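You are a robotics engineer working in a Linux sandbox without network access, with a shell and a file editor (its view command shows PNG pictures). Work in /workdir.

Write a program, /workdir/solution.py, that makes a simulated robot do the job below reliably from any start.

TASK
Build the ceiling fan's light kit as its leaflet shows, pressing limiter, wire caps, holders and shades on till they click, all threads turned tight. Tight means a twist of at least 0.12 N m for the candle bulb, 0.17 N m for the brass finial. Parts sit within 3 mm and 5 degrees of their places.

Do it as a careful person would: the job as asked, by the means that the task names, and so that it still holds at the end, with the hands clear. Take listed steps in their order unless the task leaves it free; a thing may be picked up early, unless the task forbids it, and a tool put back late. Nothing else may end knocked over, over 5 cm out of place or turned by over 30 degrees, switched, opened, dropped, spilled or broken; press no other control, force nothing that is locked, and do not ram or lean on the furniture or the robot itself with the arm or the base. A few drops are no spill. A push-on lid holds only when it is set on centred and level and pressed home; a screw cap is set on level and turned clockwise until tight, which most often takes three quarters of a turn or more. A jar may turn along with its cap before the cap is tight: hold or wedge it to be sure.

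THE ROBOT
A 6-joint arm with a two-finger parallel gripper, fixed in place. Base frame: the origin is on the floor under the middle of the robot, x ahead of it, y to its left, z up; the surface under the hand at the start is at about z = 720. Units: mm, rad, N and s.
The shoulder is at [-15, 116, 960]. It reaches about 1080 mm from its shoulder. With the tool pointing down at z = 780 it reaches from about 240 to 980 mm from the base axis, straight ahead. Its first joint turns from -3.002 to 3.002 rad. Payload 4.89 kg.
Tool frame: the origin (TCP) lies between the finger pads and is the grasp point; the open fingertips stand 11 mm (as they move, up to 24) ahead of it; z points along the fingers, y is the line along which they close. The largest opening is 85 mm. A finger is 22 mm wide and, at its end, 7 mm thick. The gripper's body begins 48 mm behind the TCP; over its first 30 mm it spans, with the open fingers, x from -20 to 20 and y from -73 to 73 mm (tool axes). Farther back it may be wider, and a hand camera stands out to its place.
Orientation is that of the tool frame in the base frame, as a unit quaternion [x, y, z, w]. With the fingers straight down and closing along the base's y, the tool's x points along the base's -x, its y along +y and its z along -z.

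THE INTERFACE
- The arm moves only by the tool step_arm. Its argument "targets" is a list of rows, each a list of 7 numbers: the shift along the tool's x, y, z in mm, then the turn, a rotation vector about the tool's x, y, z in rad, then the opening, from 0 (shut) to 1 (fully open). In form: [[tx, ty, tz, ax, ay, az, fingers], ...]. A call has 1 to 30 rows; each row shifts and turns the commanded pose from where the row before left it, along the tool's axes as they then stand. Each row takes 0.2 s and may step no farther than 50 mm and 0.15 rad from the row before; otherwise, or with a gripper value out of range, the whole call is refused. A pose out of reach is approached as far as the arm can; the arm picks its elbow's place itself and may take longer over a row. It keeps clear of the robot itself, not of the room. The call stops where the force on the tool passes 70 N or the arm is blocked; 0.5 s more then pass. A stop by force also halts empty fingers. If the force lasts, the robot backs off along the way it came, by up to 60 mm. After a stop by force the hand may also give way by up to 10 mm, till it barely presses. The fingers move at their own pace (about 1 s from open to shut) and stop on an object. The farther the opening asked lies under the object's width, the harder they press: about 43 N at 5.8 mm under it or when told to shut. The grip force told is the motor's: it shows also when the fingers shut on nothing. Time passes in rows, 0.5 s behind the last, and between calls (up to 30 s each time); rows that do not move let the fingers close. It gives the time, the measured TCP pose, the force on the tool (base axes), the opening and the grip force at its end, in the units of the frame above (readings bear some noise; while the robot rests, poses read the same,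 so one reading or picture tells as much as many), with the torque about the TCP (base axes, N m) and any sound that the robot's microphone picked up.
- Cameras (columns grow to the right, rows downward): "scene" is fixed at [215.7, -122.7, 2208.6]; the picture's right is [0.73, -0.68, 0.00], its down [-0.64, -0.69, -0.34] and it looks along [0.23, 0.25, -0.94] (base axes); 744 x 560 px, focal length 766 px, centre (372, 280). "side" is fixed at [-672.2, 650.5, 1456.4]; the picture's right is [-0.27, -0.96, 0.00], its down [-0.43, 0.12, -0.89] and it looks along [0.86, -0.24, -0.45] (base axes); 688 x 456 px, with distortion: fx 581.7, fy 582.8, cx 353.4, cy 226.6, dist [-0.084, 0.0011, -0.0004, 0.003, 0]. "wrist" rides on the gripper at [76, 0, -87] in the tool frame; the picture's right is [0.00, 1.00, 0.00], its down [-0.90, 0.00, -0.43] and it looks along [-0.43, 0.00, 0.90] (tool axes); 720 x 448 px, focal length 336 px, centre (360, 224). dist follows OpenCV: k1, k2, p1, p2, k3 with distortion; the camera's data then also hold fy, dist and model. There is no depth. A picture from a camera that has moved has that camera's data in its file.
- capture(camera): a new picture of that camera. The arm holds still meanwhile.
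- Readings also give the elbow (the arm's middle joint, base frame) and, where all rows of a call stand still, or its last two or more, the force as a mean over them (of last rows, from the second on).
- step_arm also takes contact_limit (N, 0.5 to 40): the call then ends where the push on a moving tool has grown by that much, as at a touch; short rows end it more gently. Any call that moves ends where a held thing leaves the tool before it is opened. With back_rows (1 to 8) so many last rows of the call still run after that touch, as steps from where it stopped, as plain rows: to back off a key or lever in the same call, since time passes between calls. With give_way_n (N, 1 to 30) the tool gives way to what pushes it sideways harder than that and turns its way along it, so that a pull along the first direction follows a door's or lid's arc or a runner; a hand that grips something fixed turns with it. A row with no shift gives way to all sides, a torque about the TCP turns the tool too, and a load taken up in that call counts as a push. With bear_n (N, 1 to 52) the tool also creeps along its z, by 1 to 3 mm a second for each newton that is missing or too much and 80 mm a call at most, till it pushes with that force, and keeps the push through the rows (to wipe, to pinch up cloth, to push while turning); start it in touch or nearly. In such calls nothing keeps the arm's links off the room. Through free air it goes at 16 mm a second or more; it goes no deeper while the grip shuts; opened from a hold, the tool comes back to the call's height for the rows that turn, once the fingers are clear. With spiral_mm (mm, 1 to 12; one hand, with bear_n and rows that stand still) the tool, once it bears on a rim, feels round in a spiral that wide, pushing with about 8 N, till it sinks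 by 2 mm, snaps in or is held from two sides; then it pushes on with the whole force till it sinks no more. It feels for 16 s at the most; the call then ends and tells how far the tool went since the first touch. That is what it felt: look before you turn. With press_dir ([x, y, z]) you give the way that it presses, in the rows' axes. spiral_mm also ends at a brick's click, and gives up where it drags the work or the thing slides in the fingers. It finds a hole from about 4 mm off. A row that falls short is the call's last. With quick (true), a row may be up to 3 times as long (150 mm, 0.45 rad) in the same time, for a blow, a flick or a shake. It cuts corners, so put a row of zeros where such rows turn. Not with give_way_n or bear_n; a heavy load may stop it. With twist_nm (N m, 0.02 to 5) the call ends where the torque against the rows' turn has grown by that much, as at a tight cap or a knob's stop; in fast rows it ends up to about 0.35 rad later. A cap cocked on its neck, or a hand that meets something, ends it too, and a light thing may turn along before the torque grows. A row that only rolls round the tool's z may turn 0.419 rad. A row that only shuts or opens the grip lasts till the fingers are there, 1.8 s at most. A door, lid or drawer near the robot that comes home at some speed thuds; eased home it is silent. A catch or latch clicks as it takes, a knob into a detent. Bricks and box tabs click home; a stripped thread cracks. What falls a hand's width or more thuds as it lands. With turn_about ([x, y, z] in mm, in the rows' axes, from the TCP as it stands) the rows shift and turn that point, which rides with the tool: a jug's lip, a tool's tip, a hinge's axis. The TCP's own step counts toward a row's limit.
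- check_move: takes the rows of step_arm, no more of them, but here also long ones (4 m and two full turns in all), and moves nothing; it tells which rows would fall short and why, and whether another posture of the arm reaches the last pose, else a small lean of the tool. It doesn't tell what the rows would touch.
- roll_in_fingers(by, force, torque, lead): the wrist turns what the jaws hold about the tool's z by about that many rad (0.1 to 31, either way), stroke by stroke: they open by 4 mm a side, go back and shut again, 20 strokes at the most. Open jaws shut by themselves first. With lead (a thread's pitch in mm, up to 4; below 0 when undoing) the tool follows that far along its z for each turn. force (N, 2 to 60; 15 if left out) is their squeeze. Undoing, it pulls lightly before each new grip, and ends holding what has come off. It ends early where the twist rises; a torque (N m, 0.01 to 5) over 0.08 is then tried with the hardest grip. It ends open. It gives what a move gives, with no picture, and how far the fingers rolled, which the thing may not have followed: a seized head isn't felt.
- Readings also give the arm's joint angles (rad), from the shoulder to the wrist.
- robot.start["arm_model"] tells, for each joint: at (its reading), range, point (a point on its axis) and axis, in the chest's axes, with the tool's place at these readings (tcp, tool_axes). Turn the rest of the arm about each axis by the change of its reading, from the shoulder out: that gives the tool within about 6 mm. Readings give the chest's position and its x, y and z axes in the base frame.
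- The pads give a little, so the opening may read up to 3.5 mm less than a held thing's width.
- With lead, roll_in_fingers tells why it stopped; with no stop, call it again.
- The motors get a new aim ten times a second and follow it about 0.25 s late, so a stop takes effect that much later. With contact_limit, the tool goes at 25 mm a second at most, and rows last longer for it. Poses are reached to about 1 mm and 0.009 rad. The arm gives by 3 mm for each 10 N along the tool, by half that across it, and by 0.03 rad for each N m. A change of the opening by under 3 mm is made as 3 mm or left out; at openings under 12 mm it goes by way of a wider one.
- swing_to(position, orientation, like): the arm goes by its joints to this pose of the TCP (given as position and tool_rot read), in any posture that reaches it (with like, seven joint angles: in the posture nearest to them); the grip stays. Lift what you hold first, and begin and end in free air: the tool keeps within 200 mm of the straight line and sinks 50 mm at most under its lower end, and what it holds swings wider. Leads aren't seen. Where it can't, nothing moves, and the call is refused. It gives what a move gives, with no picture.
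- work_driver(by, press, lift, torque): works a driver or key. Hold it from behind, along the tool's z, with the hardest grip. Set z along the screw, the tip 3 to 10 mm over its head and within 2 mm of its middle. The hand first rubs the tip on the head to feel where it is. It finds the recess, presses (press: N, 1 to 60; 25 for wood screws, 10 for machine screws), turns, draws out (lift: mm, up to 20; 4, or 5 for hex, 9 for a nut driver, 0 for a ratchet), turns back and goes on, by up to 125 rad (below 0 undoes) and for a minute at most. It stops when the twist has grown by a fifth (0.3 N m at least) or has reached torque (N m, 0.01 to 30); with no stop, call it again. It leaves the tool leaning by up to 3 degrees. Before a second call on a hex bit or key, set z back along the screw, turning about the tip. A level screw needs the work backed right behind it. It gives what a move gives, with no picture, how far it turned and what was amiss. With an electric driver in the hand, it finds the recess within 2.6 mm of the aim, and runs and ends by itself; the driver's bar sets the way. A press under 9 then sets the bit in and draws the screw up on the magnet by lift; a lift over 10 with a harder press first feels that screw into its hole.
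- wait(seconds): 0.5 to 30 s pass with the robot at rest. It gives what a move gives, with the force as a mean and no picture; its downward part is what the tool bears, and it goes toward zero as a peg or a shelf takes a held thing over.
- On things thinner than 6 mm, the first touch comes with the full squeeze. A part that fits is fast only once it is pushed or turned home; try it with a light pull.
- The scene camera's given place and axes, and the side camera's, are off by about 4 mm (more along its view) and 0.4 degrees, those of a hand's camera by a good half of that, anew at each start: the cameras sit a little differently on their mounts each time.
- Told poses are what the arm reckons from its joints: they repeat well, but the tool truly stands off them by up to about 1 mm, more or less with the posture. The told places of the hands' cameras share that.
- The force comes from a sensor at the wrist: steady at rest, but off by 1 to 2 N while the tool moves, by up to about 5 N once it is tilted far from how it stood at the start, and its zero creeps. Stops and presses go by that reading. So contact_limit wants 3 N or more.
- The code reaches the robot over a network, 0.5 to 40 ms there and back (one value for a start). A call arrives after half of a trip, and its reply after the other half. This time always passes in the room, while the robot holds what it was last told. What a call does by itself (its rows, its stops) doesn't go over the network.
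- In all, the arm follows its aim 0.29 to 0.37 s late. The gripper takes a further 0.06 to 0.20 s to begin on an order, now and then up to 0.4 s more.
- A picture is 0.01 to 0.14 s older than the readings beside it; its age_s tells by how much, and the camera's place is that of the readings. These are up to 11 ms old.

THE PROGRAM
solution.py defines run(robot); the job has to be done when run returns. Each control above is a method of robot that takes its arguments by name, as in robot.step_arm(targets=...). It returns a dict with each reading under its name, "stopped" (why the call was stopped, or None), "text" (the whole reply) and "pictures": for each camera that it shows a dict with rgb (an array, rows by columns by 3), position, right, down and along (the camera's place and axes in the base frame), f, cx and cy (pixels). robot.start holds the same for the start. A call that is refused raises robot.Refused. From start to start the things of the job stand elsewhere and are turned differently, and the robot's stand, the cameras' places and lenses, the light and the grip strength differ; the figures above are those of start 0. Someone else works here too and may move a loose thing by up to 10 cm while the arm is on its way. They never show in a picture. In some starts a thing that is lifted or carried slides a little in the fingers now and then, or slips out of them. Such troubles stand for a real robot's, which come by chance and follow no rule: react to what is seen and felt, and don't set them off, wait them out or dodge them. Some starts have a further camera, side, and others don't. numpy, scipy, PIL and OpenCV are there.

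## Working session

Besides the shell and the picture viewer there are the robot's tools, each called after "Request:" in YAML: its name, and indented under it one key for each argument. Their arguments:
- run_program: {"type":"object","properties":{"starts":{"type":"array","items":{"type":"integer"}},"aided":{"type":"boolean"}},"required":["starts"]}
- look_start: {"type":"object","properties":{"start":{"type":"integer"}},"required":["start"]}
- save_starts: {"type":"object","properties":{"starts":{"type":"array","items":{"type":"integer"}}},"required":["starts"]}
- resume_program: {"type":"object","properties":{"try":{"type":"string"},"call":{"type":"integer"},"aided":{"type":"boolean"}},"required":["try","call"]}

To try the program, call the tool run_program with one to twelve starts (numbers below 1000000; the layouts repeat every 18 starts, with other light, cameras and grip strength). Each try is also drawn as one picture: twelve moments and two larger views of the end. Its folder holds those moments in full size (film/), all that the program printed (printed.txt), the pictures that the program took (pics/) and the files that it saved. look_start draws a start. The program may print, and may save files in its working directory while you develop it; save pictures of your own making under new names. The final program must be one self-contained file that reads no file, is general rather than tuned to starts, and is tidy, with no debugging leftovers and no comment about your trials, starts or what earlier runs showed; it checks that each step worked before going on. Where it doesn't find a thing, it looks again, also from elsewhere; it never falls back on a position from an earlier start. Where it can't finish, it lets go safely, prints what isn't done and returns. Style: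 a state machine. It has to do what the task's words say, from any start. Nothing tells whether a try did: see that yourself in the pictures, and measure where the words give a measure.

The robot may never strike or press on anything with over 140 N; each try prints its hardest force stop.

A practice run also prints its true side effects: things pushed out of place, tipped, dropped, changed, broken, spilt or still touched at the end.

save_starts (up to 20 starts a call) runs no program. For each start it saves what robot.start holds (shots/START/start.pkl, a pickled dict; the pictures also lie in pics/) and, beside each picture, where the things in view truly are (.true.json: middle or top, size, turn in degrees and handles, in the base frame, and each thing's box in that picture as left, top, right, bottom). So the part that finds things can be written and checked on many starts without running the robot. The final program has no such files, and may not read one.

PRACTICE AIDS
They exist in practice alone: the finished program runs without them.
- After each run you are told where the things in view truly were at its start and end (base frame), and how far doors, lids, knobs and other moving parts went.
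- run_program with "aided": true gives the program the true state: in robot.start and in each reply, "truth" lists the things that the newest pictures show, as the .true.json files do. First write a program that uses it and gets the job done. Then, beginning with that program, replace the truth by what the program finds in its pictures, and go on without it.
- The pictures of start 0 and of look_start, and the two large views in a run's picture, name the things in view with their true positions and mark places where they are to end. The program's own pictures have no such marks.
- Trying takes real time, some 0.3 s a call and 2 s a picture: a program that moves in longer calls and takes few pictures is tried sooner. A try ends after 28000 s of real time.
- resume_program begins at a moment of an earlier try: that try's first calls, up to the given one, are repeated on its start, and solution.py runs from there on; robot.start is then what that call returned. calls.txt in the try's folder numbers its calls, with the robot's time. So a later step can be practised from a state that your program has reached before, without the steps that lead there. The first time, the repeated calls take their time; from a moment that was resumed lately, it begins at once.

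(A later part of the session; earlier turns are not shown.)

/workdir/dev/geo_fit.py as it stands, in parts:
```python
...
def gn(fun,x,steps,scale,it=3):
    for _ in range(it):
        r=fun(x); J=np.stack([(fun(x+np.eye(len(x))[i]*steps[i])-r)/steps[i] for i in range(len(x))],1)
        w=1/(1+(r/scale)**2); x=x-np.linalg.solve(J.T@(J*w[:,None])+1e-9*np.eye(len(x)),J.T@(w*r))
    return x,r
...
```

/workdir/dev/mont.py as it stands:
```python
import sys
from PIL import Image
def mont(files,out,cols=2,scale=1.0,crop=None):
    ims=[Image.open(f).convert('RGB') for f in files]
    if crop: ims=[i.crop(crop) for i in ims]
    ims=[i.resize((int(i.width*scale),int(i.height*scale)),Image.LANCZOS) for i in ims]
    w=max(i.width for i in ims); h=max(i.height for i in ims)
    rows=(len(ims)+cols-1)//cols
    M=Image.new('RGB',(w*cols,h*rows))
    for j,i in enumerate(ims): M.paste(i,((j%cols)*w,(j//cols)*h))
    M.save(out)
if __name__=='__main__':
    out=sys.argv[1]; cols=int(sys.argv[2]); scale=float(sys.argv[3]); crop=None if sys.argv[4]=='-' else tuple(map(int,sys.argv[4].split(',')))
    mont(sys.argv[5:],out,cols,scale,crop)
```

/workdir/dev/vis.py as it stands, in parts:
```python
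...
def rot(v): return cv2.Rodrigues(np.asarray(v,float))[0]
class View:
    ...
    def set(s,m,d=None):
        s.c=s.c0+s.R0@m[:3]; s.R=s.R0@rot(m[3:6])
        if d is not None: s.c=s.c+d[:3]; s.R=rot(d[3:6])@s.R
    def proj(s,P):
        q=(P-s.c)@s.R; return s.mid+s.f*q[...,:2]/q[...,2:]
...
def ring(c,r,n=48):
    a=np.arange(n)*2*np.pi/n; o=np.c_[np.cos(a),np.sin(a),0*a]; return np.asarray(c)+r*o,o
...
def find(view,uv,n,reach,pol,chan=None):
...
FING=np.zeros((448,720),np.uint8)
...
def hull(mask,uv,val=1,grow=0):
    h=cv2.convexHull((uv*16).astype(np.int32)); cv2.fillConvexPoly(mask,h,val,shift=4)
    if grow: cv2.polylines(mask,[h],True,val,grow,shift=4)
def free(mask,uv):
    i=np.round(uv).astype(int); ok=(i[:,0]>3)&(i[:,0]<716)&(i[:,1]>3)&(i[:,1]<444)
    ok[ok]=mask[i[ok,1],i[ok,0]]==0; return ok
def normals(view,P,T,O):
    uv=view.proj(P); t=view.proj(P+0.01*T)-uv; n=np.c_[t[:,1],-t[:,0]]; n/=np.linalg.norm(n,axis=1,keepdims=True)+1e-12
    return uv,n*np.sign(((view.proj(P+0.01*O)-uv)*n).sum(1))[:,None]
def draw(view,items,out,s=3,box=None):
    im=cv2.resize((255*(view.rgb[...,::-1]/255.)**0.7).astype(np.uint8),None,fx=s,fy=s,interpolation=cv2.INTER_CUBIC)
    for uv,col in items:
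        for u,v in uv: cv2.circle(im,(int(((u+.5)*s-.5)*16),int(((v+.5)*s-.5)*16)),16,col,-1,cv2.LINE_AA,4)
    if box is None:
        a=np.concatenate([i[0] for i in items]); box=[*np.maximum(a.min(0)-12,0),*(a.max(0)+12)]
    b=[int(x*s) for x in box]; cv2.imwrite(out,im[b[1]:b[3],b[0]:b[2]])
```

View /workdir/v/a.png

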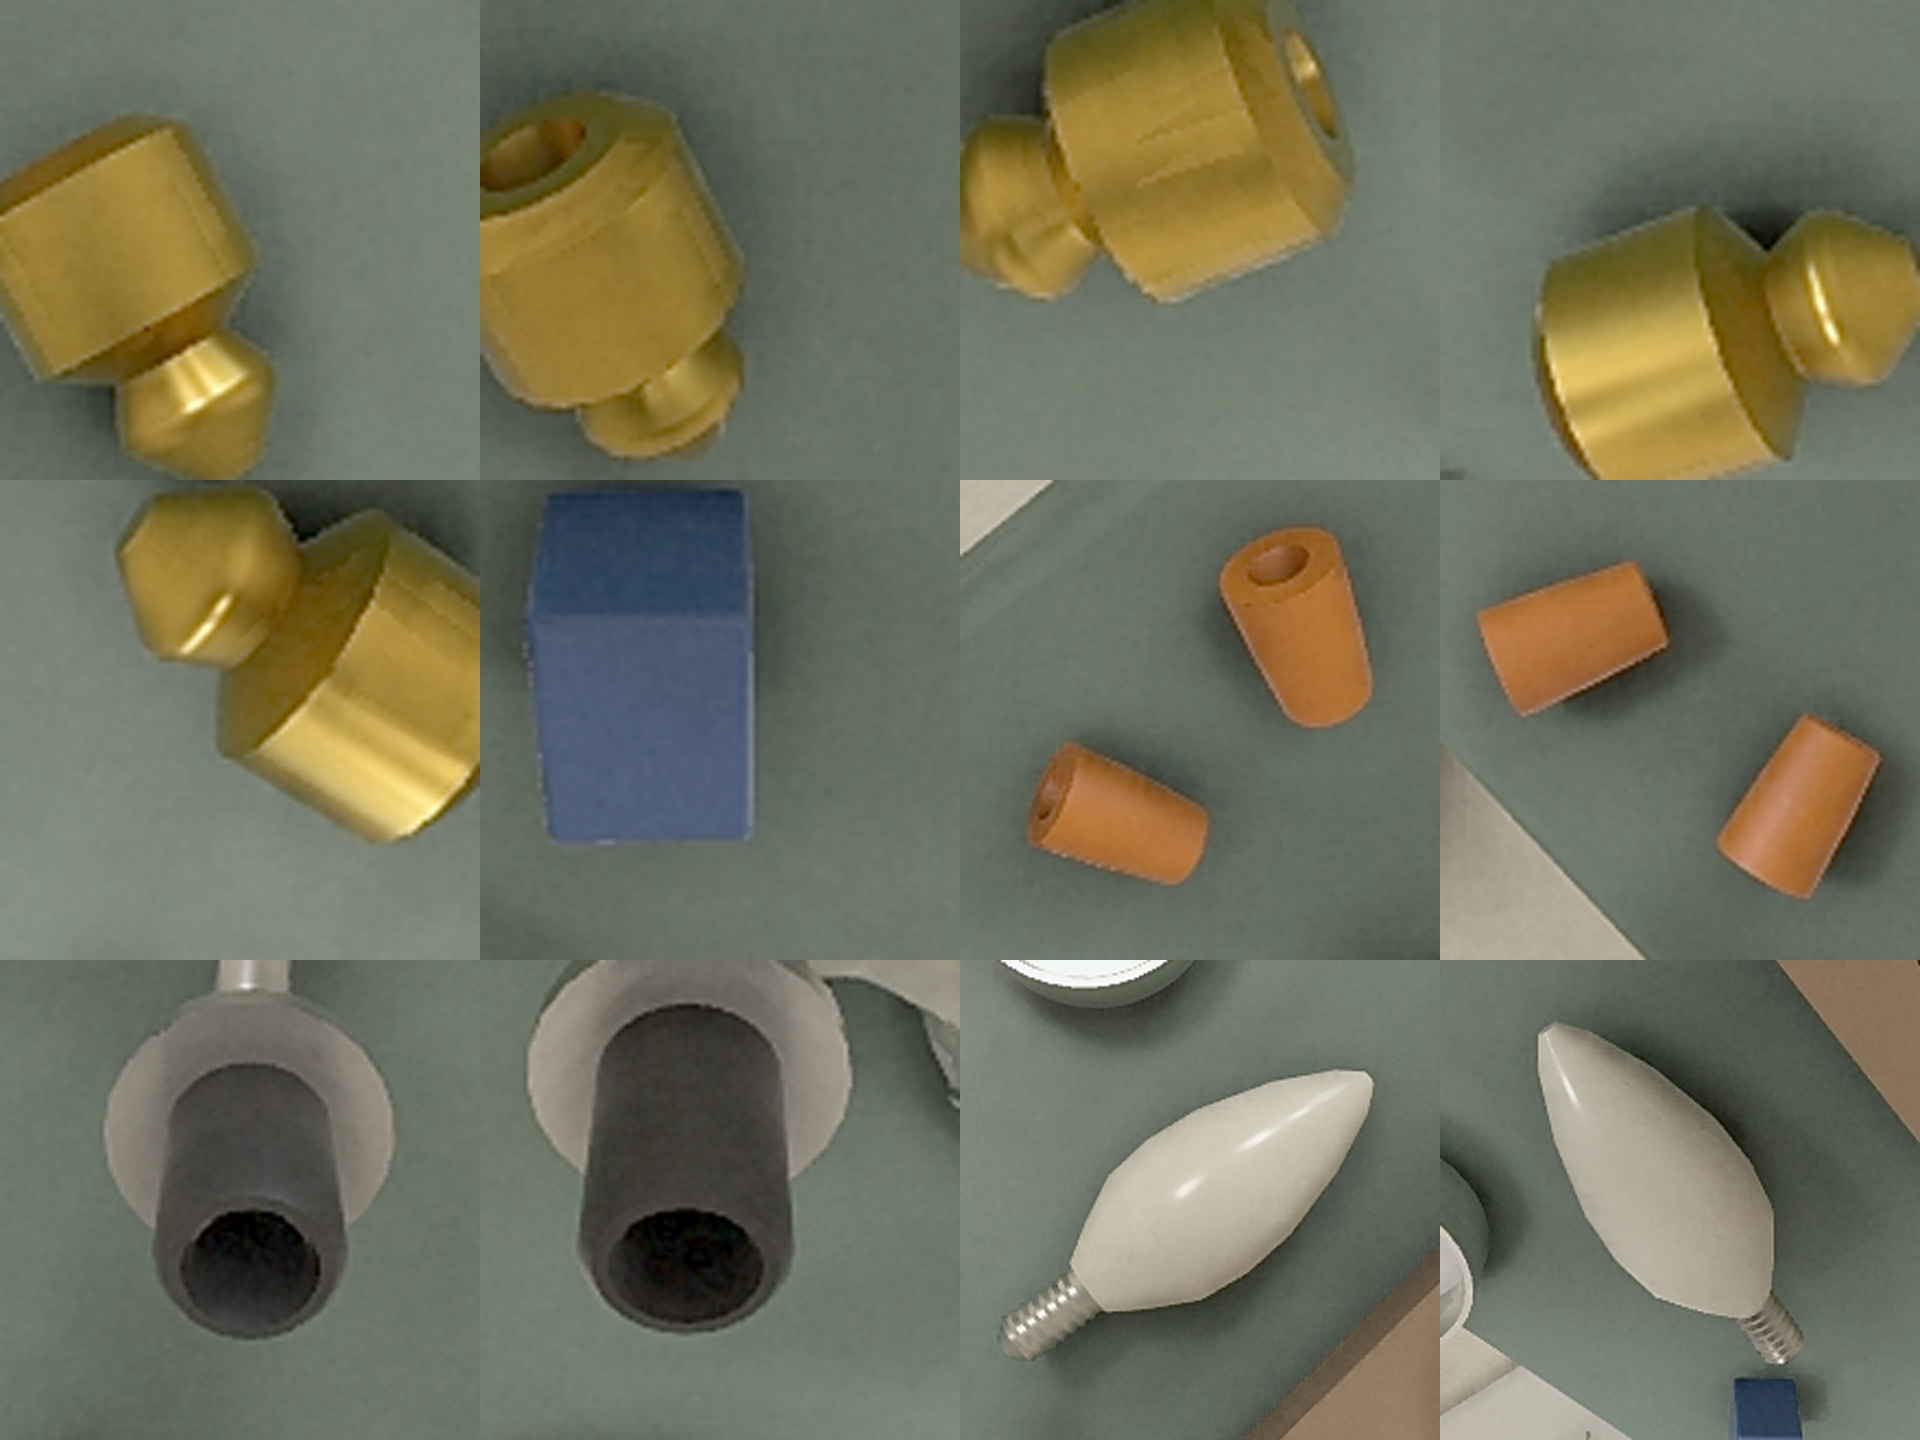

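```bash
cd /workdir; cat > dev/geo_parts.py <<'EOF'
import sys; sys.path.insert(0,'dev')
from vis import *
from geo_fit import gn
np.set_printoptions(precision=2,suppress=True,linewidth=170)
Z=np.array([0,0,1.])
_,m,_,_,_=pickle.load(open('dev/cal0c.pkl','rb'))
def views(c,n=5):
    o=[]
    for k in range(n):
        try: v=View(f'runs/004_start0/{c}{k:02d}.pkl'); v.set(m); o.append(v)
        except FileNotFoundError: pass
    return o
def frame(p): # x,y,z,yaw,tilt
    return rot([0,0,p[3]])@rot([0,p[4],0]),np.array(p[:3])
def outline(v,prof,R,t,rings=(),ds=1.0):
    # returns (seg, frac, theta, kind)
    e=R.T@(v.c-t); D=np.hypot(e[0],e[1]); a=np.arctan2(e[1],e[0]); prof=np.array(prof); d=np.diff(prof,axis=0); N=np.c_[d[:,1],-d[:,0]]; L=np.linalg.norm(d,axis=1); N/=L[:,None]
    S=[]
    for i in range(len(d)):
        if abs(N[i,0])>1e-3:
            c=(N[i,0]*prof[i,0]-N[i,1]*(e[2]-prof[i,1]))/(N[i,0]*D)
            if abs(c)<1:
                n=max(1,int(L[i]/ds))
                for s in(-1,1): S+=[(i,(k+.5)/n,a+s*np.arccos(c),0) for k in range(n)]
        if i>0:
            n=int(2*np.pi*prof[i,0]/ds)+4; th=np.arange(n)*2*np.pi/n
            f=lambda j: N[j,0]*(D*np.cos(th-a)-prof[i,0])+N[j,1]*(e[2]-prof[i,1])
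            sil=f(i-1)*f(i)<0; cr=(f(i-1)>0)&(f(i)>0)&(i in rings)
            S+=[(i,0,x,2 if i in rings else 1) for x in th[sil|cr]]
    S=np.array(S); P,T,O=pts(prof,S,N); uv,n=normals(v,P@R.T+t,T@R.T,O@R.T)
    mk=np.zeros((448,720),np.uint8)
    for i in range(len(d)): hull(mk,v.proj(np.r_[ring([0,0,prof[i,1]],prof[i,0],32)[0],ring([0,0,prof[i+1,1]],prof[i+1,0],32)[0]]@R.T+t))
    ok=(free(mk,uv+1.6*n)|(S[:,3]==2))&free(FING,uv)
    return S[ok],uv[ok],n[ok]
def pts(prof,S,N=None):
    i=S[:,0].astype(int); rz=prof[i]+S[:,1:2]*(prof[i+1]-prof[i]); o=np.c_[np.cos(S[:,2]),np.sin(S[:,2]),0*i]
    P=rz[:,:1]*o+rz[:,1:]*Z
    if N is None: return P
    d=prof[i+1]-prof[i]; T=np.where(S[:,3:]==0,d[:,:1]*o+d[:,1:]*Z,np.cross(Z,o))
    nn=np.where(S[:,3:]==0,N[i],N[i]+N[np.maximum(i-1,0)])
    return P,T,nn[:,:1]*o+nn[:,1:]*Z
def fit(V,pose,g,build,free_pose,rings=(),reaches=(12,8,5,3,3,2,2),chan=None,pol=0,name='a',gfrom=2):
    pose=np.array(pose,float); g=np.array(g,float); D=np.zeros((len(V),3)); g0=g.copy()
    for it,reach in enumerate(reaches):
        E=[]
        for v,d in zip(V,D):
            v.set(m,np.r_[d,0,0,0]); S,uv,n=outline(v,build(g),*frame(pose),rings); off,st=find(v,uv,n,reach,np.full(len(uv),pol),chan); k=st>0
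            E.append((S[k],uv[k]+off[k,None]*n[k],n[k],np.minimum(st[k]/np.median(st),1)))
        nf=len(free_pose)
        def fun(p):
            ps=pose.copy(); ps[free_pose]=p[:nf]; R,t=frame(ps); gg=p[nf:nf+len(g)]; pr=np.array(build(gg)); dd=p[nf+len(g):].reshape(-1,3); o=[(gg-g0)*(0.05 if it>=gfrom else 0.0),(gg-g)*(0 if it>=gfrom else 1e3),dd.ravel()*(1.0 if it>=gfrom else 1e3)]
            o=[np.clip(x,-.3,.3) if 0 else x for x in o]
            for v,d,(S,e,n,w) in zip(V,dd,E): v.set(m,np.r_[d,0,0,0]); o.append(((v.proj(pts(pr,S)@R.T+t)-e)*n).sum(1)*w)
            return np.concatenate(o)
        p=np.r_[pose[free_pose],g,D.ravel()]; p,r=gn(fun,p,np.full(len(p),1e-4),max(reach/5,.35),3)
        pose[free_pose]=p[:nf]; g=p[nf:nf+len(g)]; D=p[nf+len(g):].reshape(-1,3)
    print(name,'res',np.median(abs(r)),'pose',pose[:3],np.degrees(pose[3:]),'\n',np.array(build(g)).round(2).tolist(),'\n',np.abs(D).max(0))
    for j,(v,d) in enumerate(zip(V[:3],D)):
        v.set(m,np.r_[d,0,0,0]); S,uv,n=outline(v,build(g),*frame(pose),rings); s=400/(np.ptp(uv,axis=0).max()+24); draw(v,[(uv,(255,0,255))],f'v/g{name}{j}.png',s)
    return pose,g
orange=lambda p: p[...,0]-p[...,1]
yellow=lambda p: p[...,0]-p[...,2]
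if __name__=='__main__':
    r=np.radians
    fit(views('C'),[401,207,728.7,r(26),r(96)],[7.5,5.3,22],lambda g:[(0,0),(g[0],0),(g[1],g[2]),(0,g[2])],[0,1,2,3,4],name='cap',chan=orange,pol=-1,reaches=(20,12,8,5,3,2,2),gfrom=3)
    fit(views('N'),[733,163,733,r(-25),r(90)],[9,13,4,19,5,24,7.5,29,2,36],lambda g:[(0,0),(g[0],0),(g[1],g[2]),(g[1],g[3]),(g[4],g[5]),(g[6],g[7]),(g[8],g[9]),(0,g[9])],[0,1,2,3,4],name='fin',chan=yellow,pol=-1,reaches=(25,20,12,8,5,4,3,2,2,2),gfrom=3)
    fit(views('B'),[713,-22,742,r(127),r(95)],[4,5.8,2,18,6.8,16,32,17.5,44,15.5,58,12,71,7,85,2,95],lambda g:[(0,0),(g[0],0),(g[1],g[2]),(g[1],g[3]),(g[4],g[3])]+[(g[i],g[i+1]) for i in range(5,17,2)]+[(0,g[16])],[0,1,2,3,4],name='bulb',pol=-1,reaches=(12,8,5,5,4,3,3,2,2,2))
    fit(views('H'),[559,105,721.2,0,0],[29.5,20,27.5,2,11.3],lambda g:[(g[0],g[1]-1),(g[0],g[1]),(g[2],g[1]),(g[2],g[3]),(g[4],g[3]),(g[4],g[3]-1)],[0,1],rings=(1,2),name='hold',reaches=(6,4,3,2,2,2))
    fit(views('V'),[854,213,721.2,0,0],[47,12,40,32,10,44,54,4.5],lambda g:[(g[0],0),(g[0],g[1]),(g[2],g[3]),(g[4],g[5]),(g[4],g[6]),(g[7],g[6]),(g[7],g[6]-1)],[0,1],rings=(2,4,5),name='cov',reaches=(8,6,5,4,3,3,2,2))
    fit(views('G'),[331,449,721.2,0,0],[54,96,50],lambda g:[(g[0]-.5,g[1]-1),(g[0],g[1]),(g[2],g[1]),(g[2]-.5,g[1]-1)],[0,1],rings=(1,2),name='shade',reaches=(5,4,3,2,2,2))
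EOF
python3 dev/geo_parts.py; python3 dev/mont.py v/c.png 5 0.95 - v/gcap[01].png v/gfin?.png v/gbulb?.png v/ghold[01].png v/gcov?.png v/gshade[01].png
```

```text
cap res 0.15500264384237675 pose [399.94 205.8  728.72] [26.3  96.87] 
 [[0.0, 0.0], [7.64, 0.0], [6.13, 21.51], [0.0, 21.51]] 
 [0.18 0.29 1.13]
fin res 0.2994500503552341 pose [737.28 159.71 739.39] [ -5.85 125.  ] 
 [[0.0, 0.0], [6.65, 0.0], [12.37, 6.18], [12.37, 14.84], [5.64, 22.55], [8.89, 30.26], [4.98, 37.13], [0.0, 37.13]] 
 [4.77 1.04 5.94]
bulb res 0.09763363648284587 pose [711.93 -20.76 741.69] [126.59  94.89] 
 [[0.0, 0.0], [5.17, 0.0], [5.29, 2.06], [5.29, 18.95], [7.19, 18.95], [16.12, 34.87], [17.51, 46.38], [16.51, 58.37], [11.94, 74.59], [5.95, 87.46], [2.01, 92.4], [0.0, 92.4]] 
 [0.14 0.22 0.29]
hold res 0.09896536570677235 pose [558.53 104.63 721.2 ] [0. 0.] 
 [[29.08, 17.8], [29.08, 18.8], [27.37, 18.8], [27.37, 2.0], [11.3, 2.0], [11.3, 1.0]] 
 [0.88 0.12 2.53]
cov res 0.07952857326959555 pose [853.66 212.45 721.2 ] [0. 0.] 
 [[40.35, 0.0], [40.35, 10.25], [41.0, 31.39], [11.98, 44.0], [11.98, 53.39], [4.67, 53.39], [4.67, 52.39]] 
 [0.1  0.08 0.24]
shade res 0.05876248067263631 pose [330.56 449.79 721.2 ] [0. 0.] 
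 [[53.56, 94.08], [54.06, 95.08], [49.85, 95.08], [49.35, 94.08]] 
 [0.18 0.16 0.33]
```

View /workdir/v/c.png

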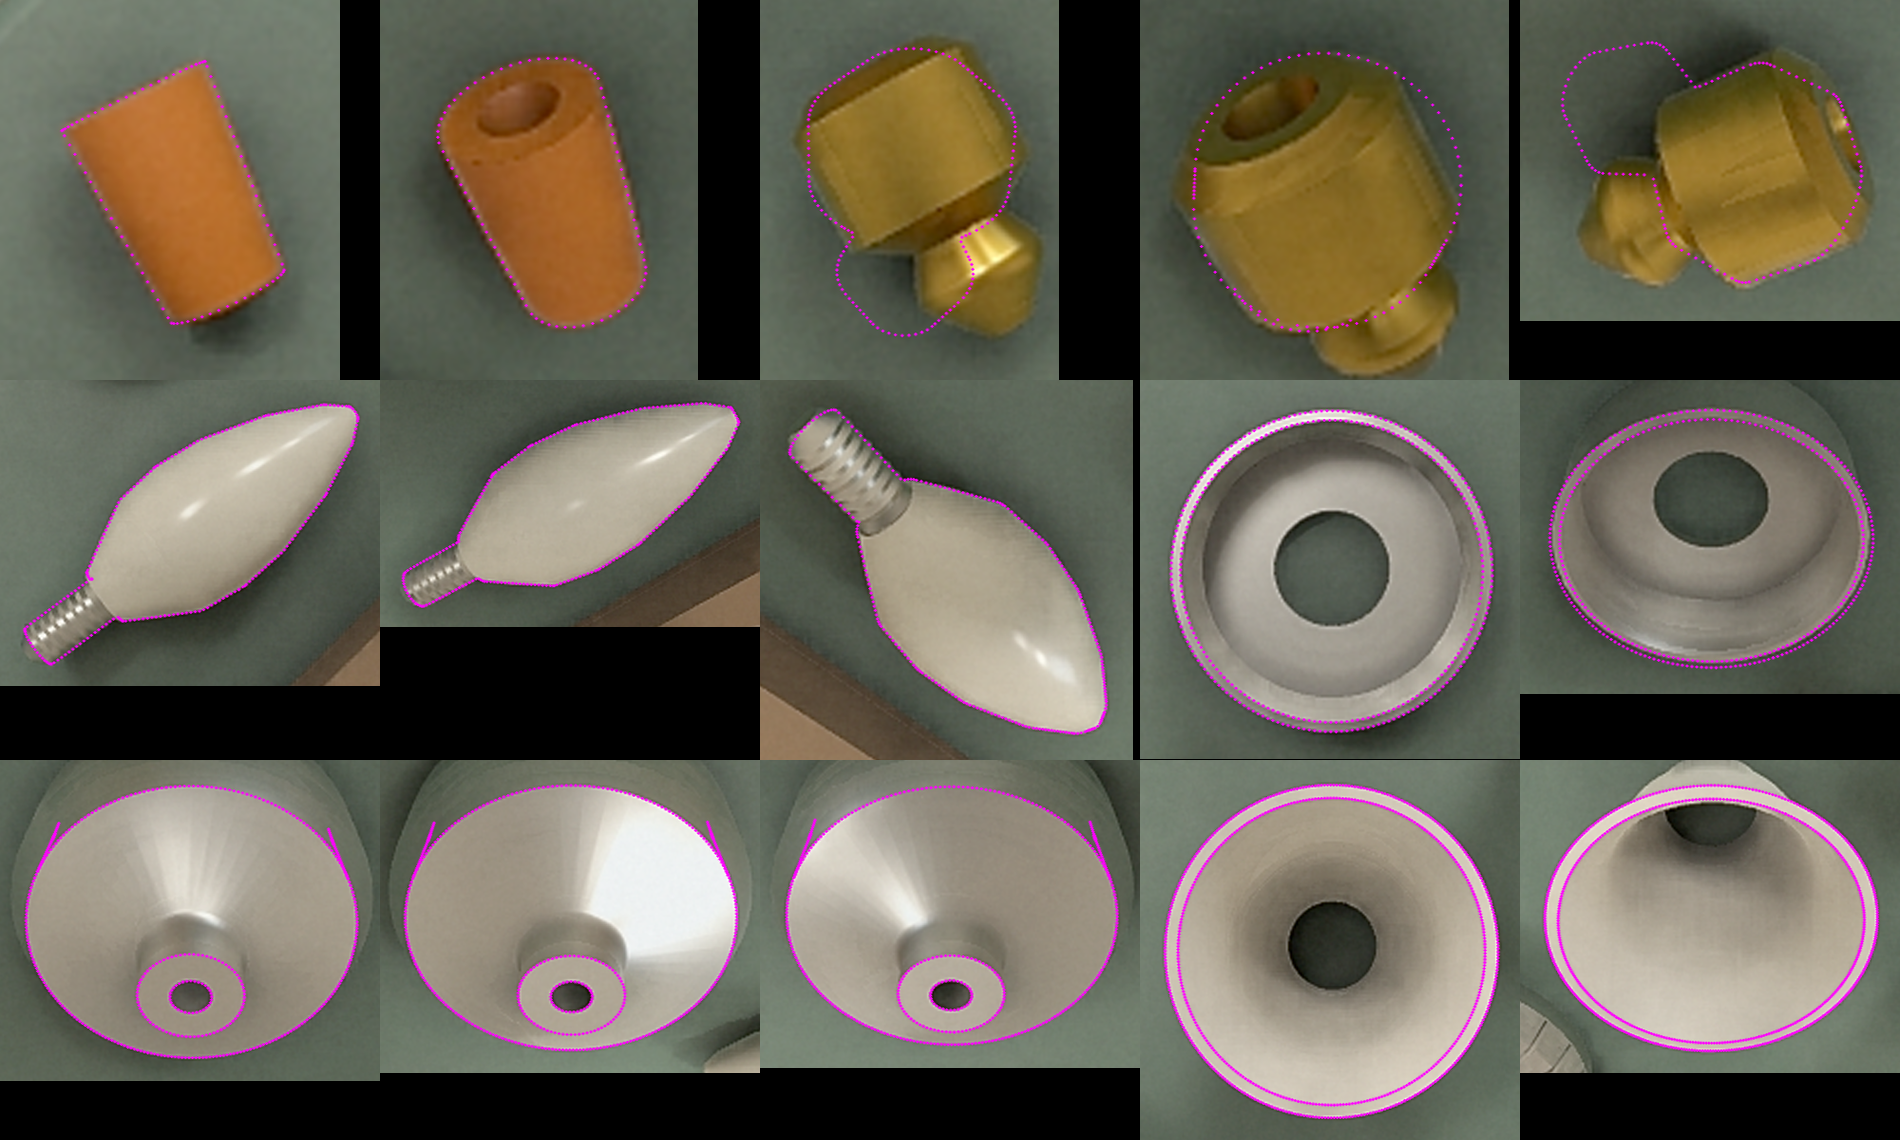

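```bash
cd /workdir; cat > dev/geo_parts2.py <<'EOF'
import sys; sys.path.insert(0,'dev')
from geo_parts import *
r=np.radians
def circ(V,pose,rr,z,pol,name,chan=None,reaches=(5,3,2,2),side=None):
    R,t=frame(pose); p=np.array([0,0,z,rr],float)
    for reach in reaches:
        E=[]
        for v in V:
            v.set(m); e=R.T@(v.c-t)
            if side and side*(e[2]-p[2])<0.3*np.linalg.norm(e): continue
            P,O=ring(p[:3],p[3],60); uv,n=normals(v,P@R.T+t,np.cross(Z,O)@R.T,O@R.T); off,st=find(v,uv,n,reach,np.full(60,pol),chan); E.append((v,uv+off[:,None]*n,n,np.minimum(st/np.median(st+1e-6),1)))
        p,res=gn(lambda p: np.concatenate([((v.proj(ring(p[:3],p[3],60)[0]@R.T+t)-e)*n).sum(1)*w for v,e,n,w in E]+[(p-[0,0,z,rr])*.2]),p,np.full(4,1e-3),.4)
    print(name,p,np.median(abs(res)),len(E))
pf,g=fit(views('N'),[734,156,734,r(25),r(90)],[9,13,4,19,5,24,7.5,29,2,36],lambda g:[(0,0),(g[0],0),(g[1],g[2]),(g[1],g[3]),(g[4],g[5]),(g[6],g[7]),(g[8],g[9]),(0,g[9])],[0,1,2,3,4],name='fin',chan=yellow,pol=-1,reaches=(25,20,12,8,5,4,3,2,2,2),gfrom=3)
circ(views('N'),pf,4.5,0,0,'finhole',side=-1)
circ(views('C'),[399.94,205.8,728.72,r(26.3),r(96.87)],3.5,0,1,'caphole',side=-1)
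ph=[558.4,104.6,721.2,0,0]
circ(views('H'),ph,29.5,20,-1,'hold out',reaches=(3,2,2)); circ(views('H'),ph,27.6,20,1,'hold in',reaches=(2,2)); circ(views('H')[:2],ph,11.5,1.5,1,'hold hole')
circ(views('G')[:1],[330.56,449.79,721.2,0,0],21,0,1,'shade hole')
V=[View(f'runs/004_start0/{n}.pkl') for n in ['F00','F01','F04','F05','F08','F11','F12','F13','F14','F19','F20','F22','F23','G01','G02','G03','G04','S03','S04']]
for v in V: v.set(m)
# side of shade
rr=[]
for v in V:
    for c in [(330.56,449.79),(414.5,591.3)]:
        uv=v.proj(np.array([[*c,725],[*c,815.]])); 
        if free(FING,uv).all() and ((np.array([*c,770])-v.c)@v.R)[2]>0: print(V.index(v),c,uv.round().tolist(), np.degrees(np.arctan2(v.c[2]-770,np.hypot(*(v.c[:2]-c)))).round())
# limiter
def boxfit(V,p,chan,pol,name,top_only=False,reaches=(15,10,6,4,3,2,2)):
    def corners(p):
        return np.array([[sx*p[4]/2,sy*p[5]/2,z] for z in (0,p[6]) for sx,sy in((-1,-1),(1,-1),(1,1),(-1,1))])@rot([0,0,p[3]]).T+p[:3]
    for reach in reaches:
        E=[]
        for v in V:
            c=v.proj(corners(p)); h=cv2.convexHull(c.astype(np.float32),returnPoints=False).ravel()
            if top_only: h=np.arange(4,8)
            a=np.repeat(h,20); b=np.repeat(np.roll(h,-1),20); f=np.tile(np.linspace(.15,.85,20),len(h))[:,None]
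            uv=c[a]*(1-f)+c[b]*f; t=c[b]-c[a]; n=np.c_[t[:,1],-t[:,0]]; n/=np.linalg.norm(n,axis=1)[:,None]; n*=np.sign(((uv-c[h].mean(0))*n).sum(1))[:,None]
            off,st=find(v,uv,n,reach,np.full(len(uv),pol),chan); E.append((v,a,b,f,uv+off[:,None]*n,n,np.minimum(st/np.median(st+1e-6),1)*free(FING,uv)))
        def fun(q):
            C=corners(q); return np.concatenate([((v.proj(C[a]*(1-f)+C[b]*f)-e)*n).sum(1)*w for v,a,b,f,e,n,w in E]+[[(q[2]-721.2)*(5 if top_only else .1)]])
        p,res=gn(fun,p,np.full(7,1e-4),max(.4,reach/5))
    print(name,p[:3],np.degrees(p[3]),p[4:],np.median(abs(res)))
    for j,(v,a,b,f,e,n,w) in enumerate(E[:2]): C=corners(p); uv=v.proj(C[a]*(1-f)+C[b]*f); draw(v,[(uv,(255,0,255))],f'v/g{name}{j}.png',400/(np.ptp(uv,axis=0).max()+24))
    return p
boxfit(views('L'),np.array([713,-63,721.2,0,18,24,22.]),lambda p:p[...,2]-p[...,1],-1,'lim')
p=boxfit(views('R'),np.array([700,102,721.2,r(-43.5),205,48,20.]),None,-1,'rack',True)
for k in range(4): circ(views('R'),[*(p[:2]+(k-1.5)*52*np.array([np.cos(p[3]),np.sin(p[3])])),721.2,p[3],0],6.5,p[6],1,'rackhole',reaches=(6,4,2,2))
EOF
python3 dev/geo_parts2.py; python3 dev/mont.py v/c.png 4 0.95 - v/gfin?.png v/glim?.png v/grack?.png
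```

```text
fin res 0.20072832671200555 pose [736.01 153.77 732.89] [28.7  89.65] 
 [[0.0, 0.0], [8.2, 0.0], [12.05, 2.83], [12.05, 18.07], [5.8, 21.54], [8.1, 28.15], [2.93, 34.52], [0.0, 34.52]] 
 [0.6  0.11 1.32]
finhole [-0.13 -0.03  0.18  5.19] 0.0657126918426296 1
caphole [-0.02 -0.03  0.01  3.9 ] 0.07281843353810866 1
hold out [ 0.2   0.02 18.92 29.05] 0.15027446650745566 5
hold in [ 0.23  0.04 18.91 27.33] 0.17757072024547882 5
hold hole [ 0.14 -0.02  3.12 11.57] 0.16527655558986432 2
shade hole [ 0.24 -0.03 -0.01 20.7 ] 0.0775633771474104 1
8 (330.56, 449.79) [[633.0, 154.0], [709.0, 238.0]] 33.0
8 (414.5, 591.3) [[573.0, 268.0], [612.0, 342.0]] 24.0
10 (330.56, 449.79) [[368.0, 298.0], [369.0, 367.0]] 25.0
12 (414.5, 591.3) [[79.0, 221.0], [18.0, 301.0]] 26.0
13 (330.56, 449.79) [[357.0, 182.0], [358.0, 244.0]] 59.0
14 (330.56, 449.79) [[357.0, 174.0], [357.0, 243.0]] 56.0
14 (414.5, 591.3) [[278.0, 284.0], [260.0, 359.0]] 35.0
15 (330.56, 449.79) [[361.0, 177.0], [361.0, 245.0]] 55.0
16 (330.56, 449.79) [[360.0, 182.0], [360.0, 237.0]] 63.0
16 (414.5, 591.3) [[168.0, 165.0], [96.0, 216.0]] 50.0
lim [714.95 -64.28 721.56] 2.4763034797500945 [17.8  22.77 19.56] 0.22113105685261694
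rack [705.2   95.89 721.2 ] -45.03151142529523 [210.06  48.16  19.05] 0.11489538705850035
rackhole [-3.03 -0.   18.96  6.62] 0.16573728534725668 5
rackhole [-1.   -0.01 19.16  6.59] 0.16442391025211217 5
rackhole [ 0.98 -0.02 19.31  6.62] 0.16994593932403113 5
rackhole [ 2.94  0.01 19.39  6.62] 0.1265059316218269 5
```

View /workdir/v/c.png

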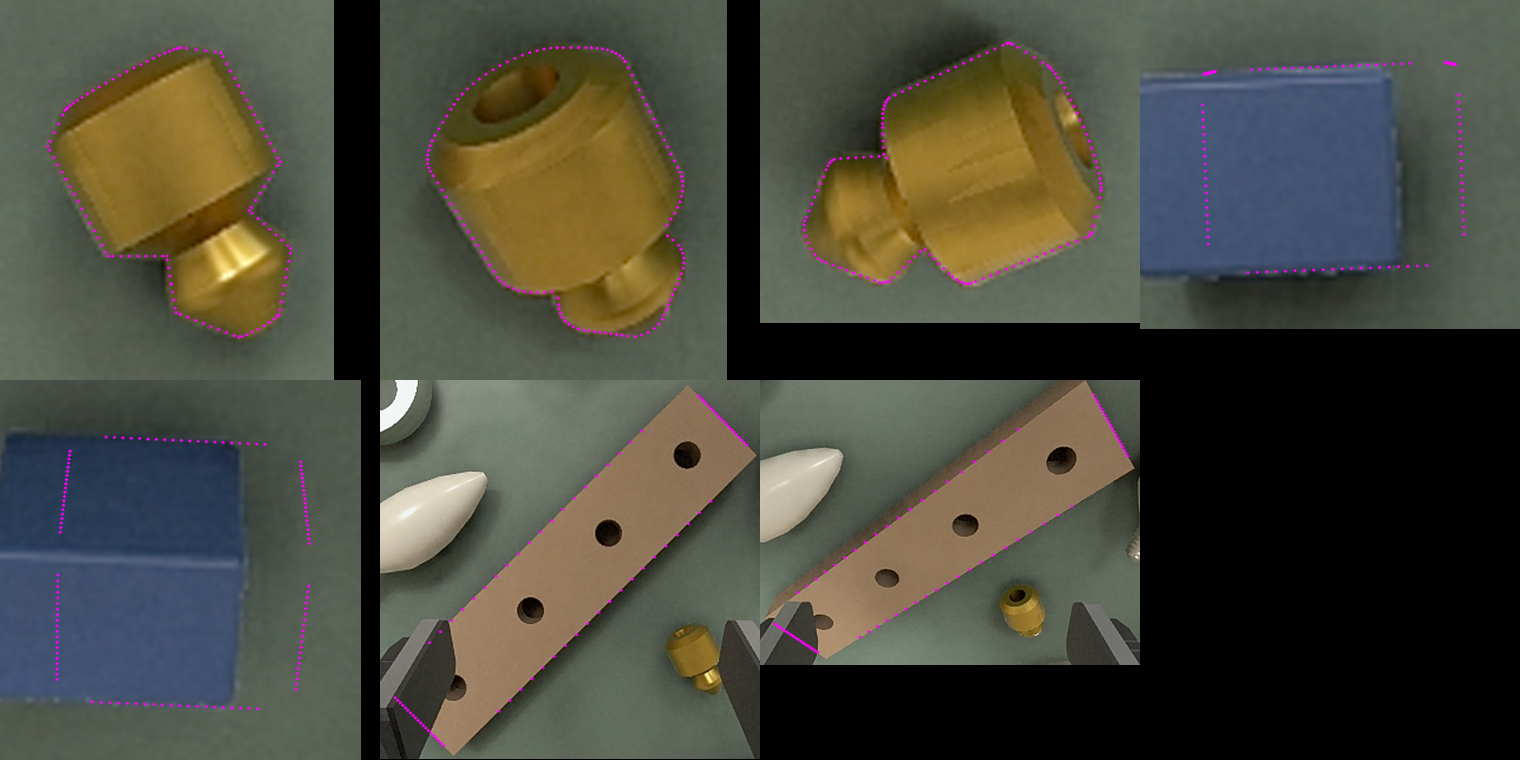

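```bash
cd /workdir; python3 - <<'EOF'
s=open('dev/geo_parts2.py').read()
a=s.index("pf,g=fit"); b=s.index("# limiter")
s=s[:a]+s[b:s.index("boxfit(views('L')")]+'''
boxfit(views('L'),np.array([714.5,-71,720.5,0.03,18,24,22.]),lambda p:p[...,2]-p[...,1],-1,'lim')
V=[View(f'runs/004_start0/{n}.pkl') for n in ['F20','F11','G02','G03']]
for v in V: v.set(m)
fit(V,[330.56,449.79,720.3,0,0],[24,14,25,20,36,32,42,50,45,70,48,84],lambda g:[(0,0),(g[0],0),(g[0],g[1])]+[(g[i],g[i+1]) for i in range(2,12,2)]+[(54,96),(0,96)],[0],name='shade',reaches=(6,4,4,3,2,2,2),gfrom=0)
import shutil
for n in ('S02','S03'): 
    v=View(f'runs/004_start0/{n}.pkl'); v.set(m); R=rot([0,0,r(-48.536)]); t=np.array([512.16,312.89,721.24]); it=[]
    for c,rr,zs in (((-20,19),2,(75,83,86)),((-20,-19),2,(75,83,86)),((0,0),4,(73,120,130,142))):
        for z in zs: it.append((v.proj(ring([*c,z],rr,12)[0]@R.T+t),(255,0,255)))
    draw(v,it,f'v/g{n}.png',4.5)
'''
open('dev/geo_parts3.py','w').write(s)
EOF
python3 dev/geo_parts3.py; python3 dev/mont.py v/a.png 5 0.95 - v/glim?.png v/gshade?.png;  python3 dev/mont.py v/b.png 2 1 - v/gS02.png v/gS03.png; python3 dev/mont.py v/c.png 1 1 - v/a.png v/b.png
```

```text
lim [715.26 -70.66 721.26] 2.2989804991792777 [17.75 23.73 19.73] 0.18828208183529405
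shade res 0.09298082921567039 pose [330.55 449.79 720.3 ] [0. 0.] 
 [[0.0, 0.0], [24.57, 0.0], [24.57, 11.44], [26.05, 19.35], [36.14, 36.58], [38.88, 47.59], [39.07, 48.49], [46.86, 89.13], [54.0, 96.0], [0.0, 96.0]] 
 [0.59 0.24 0.72]
```

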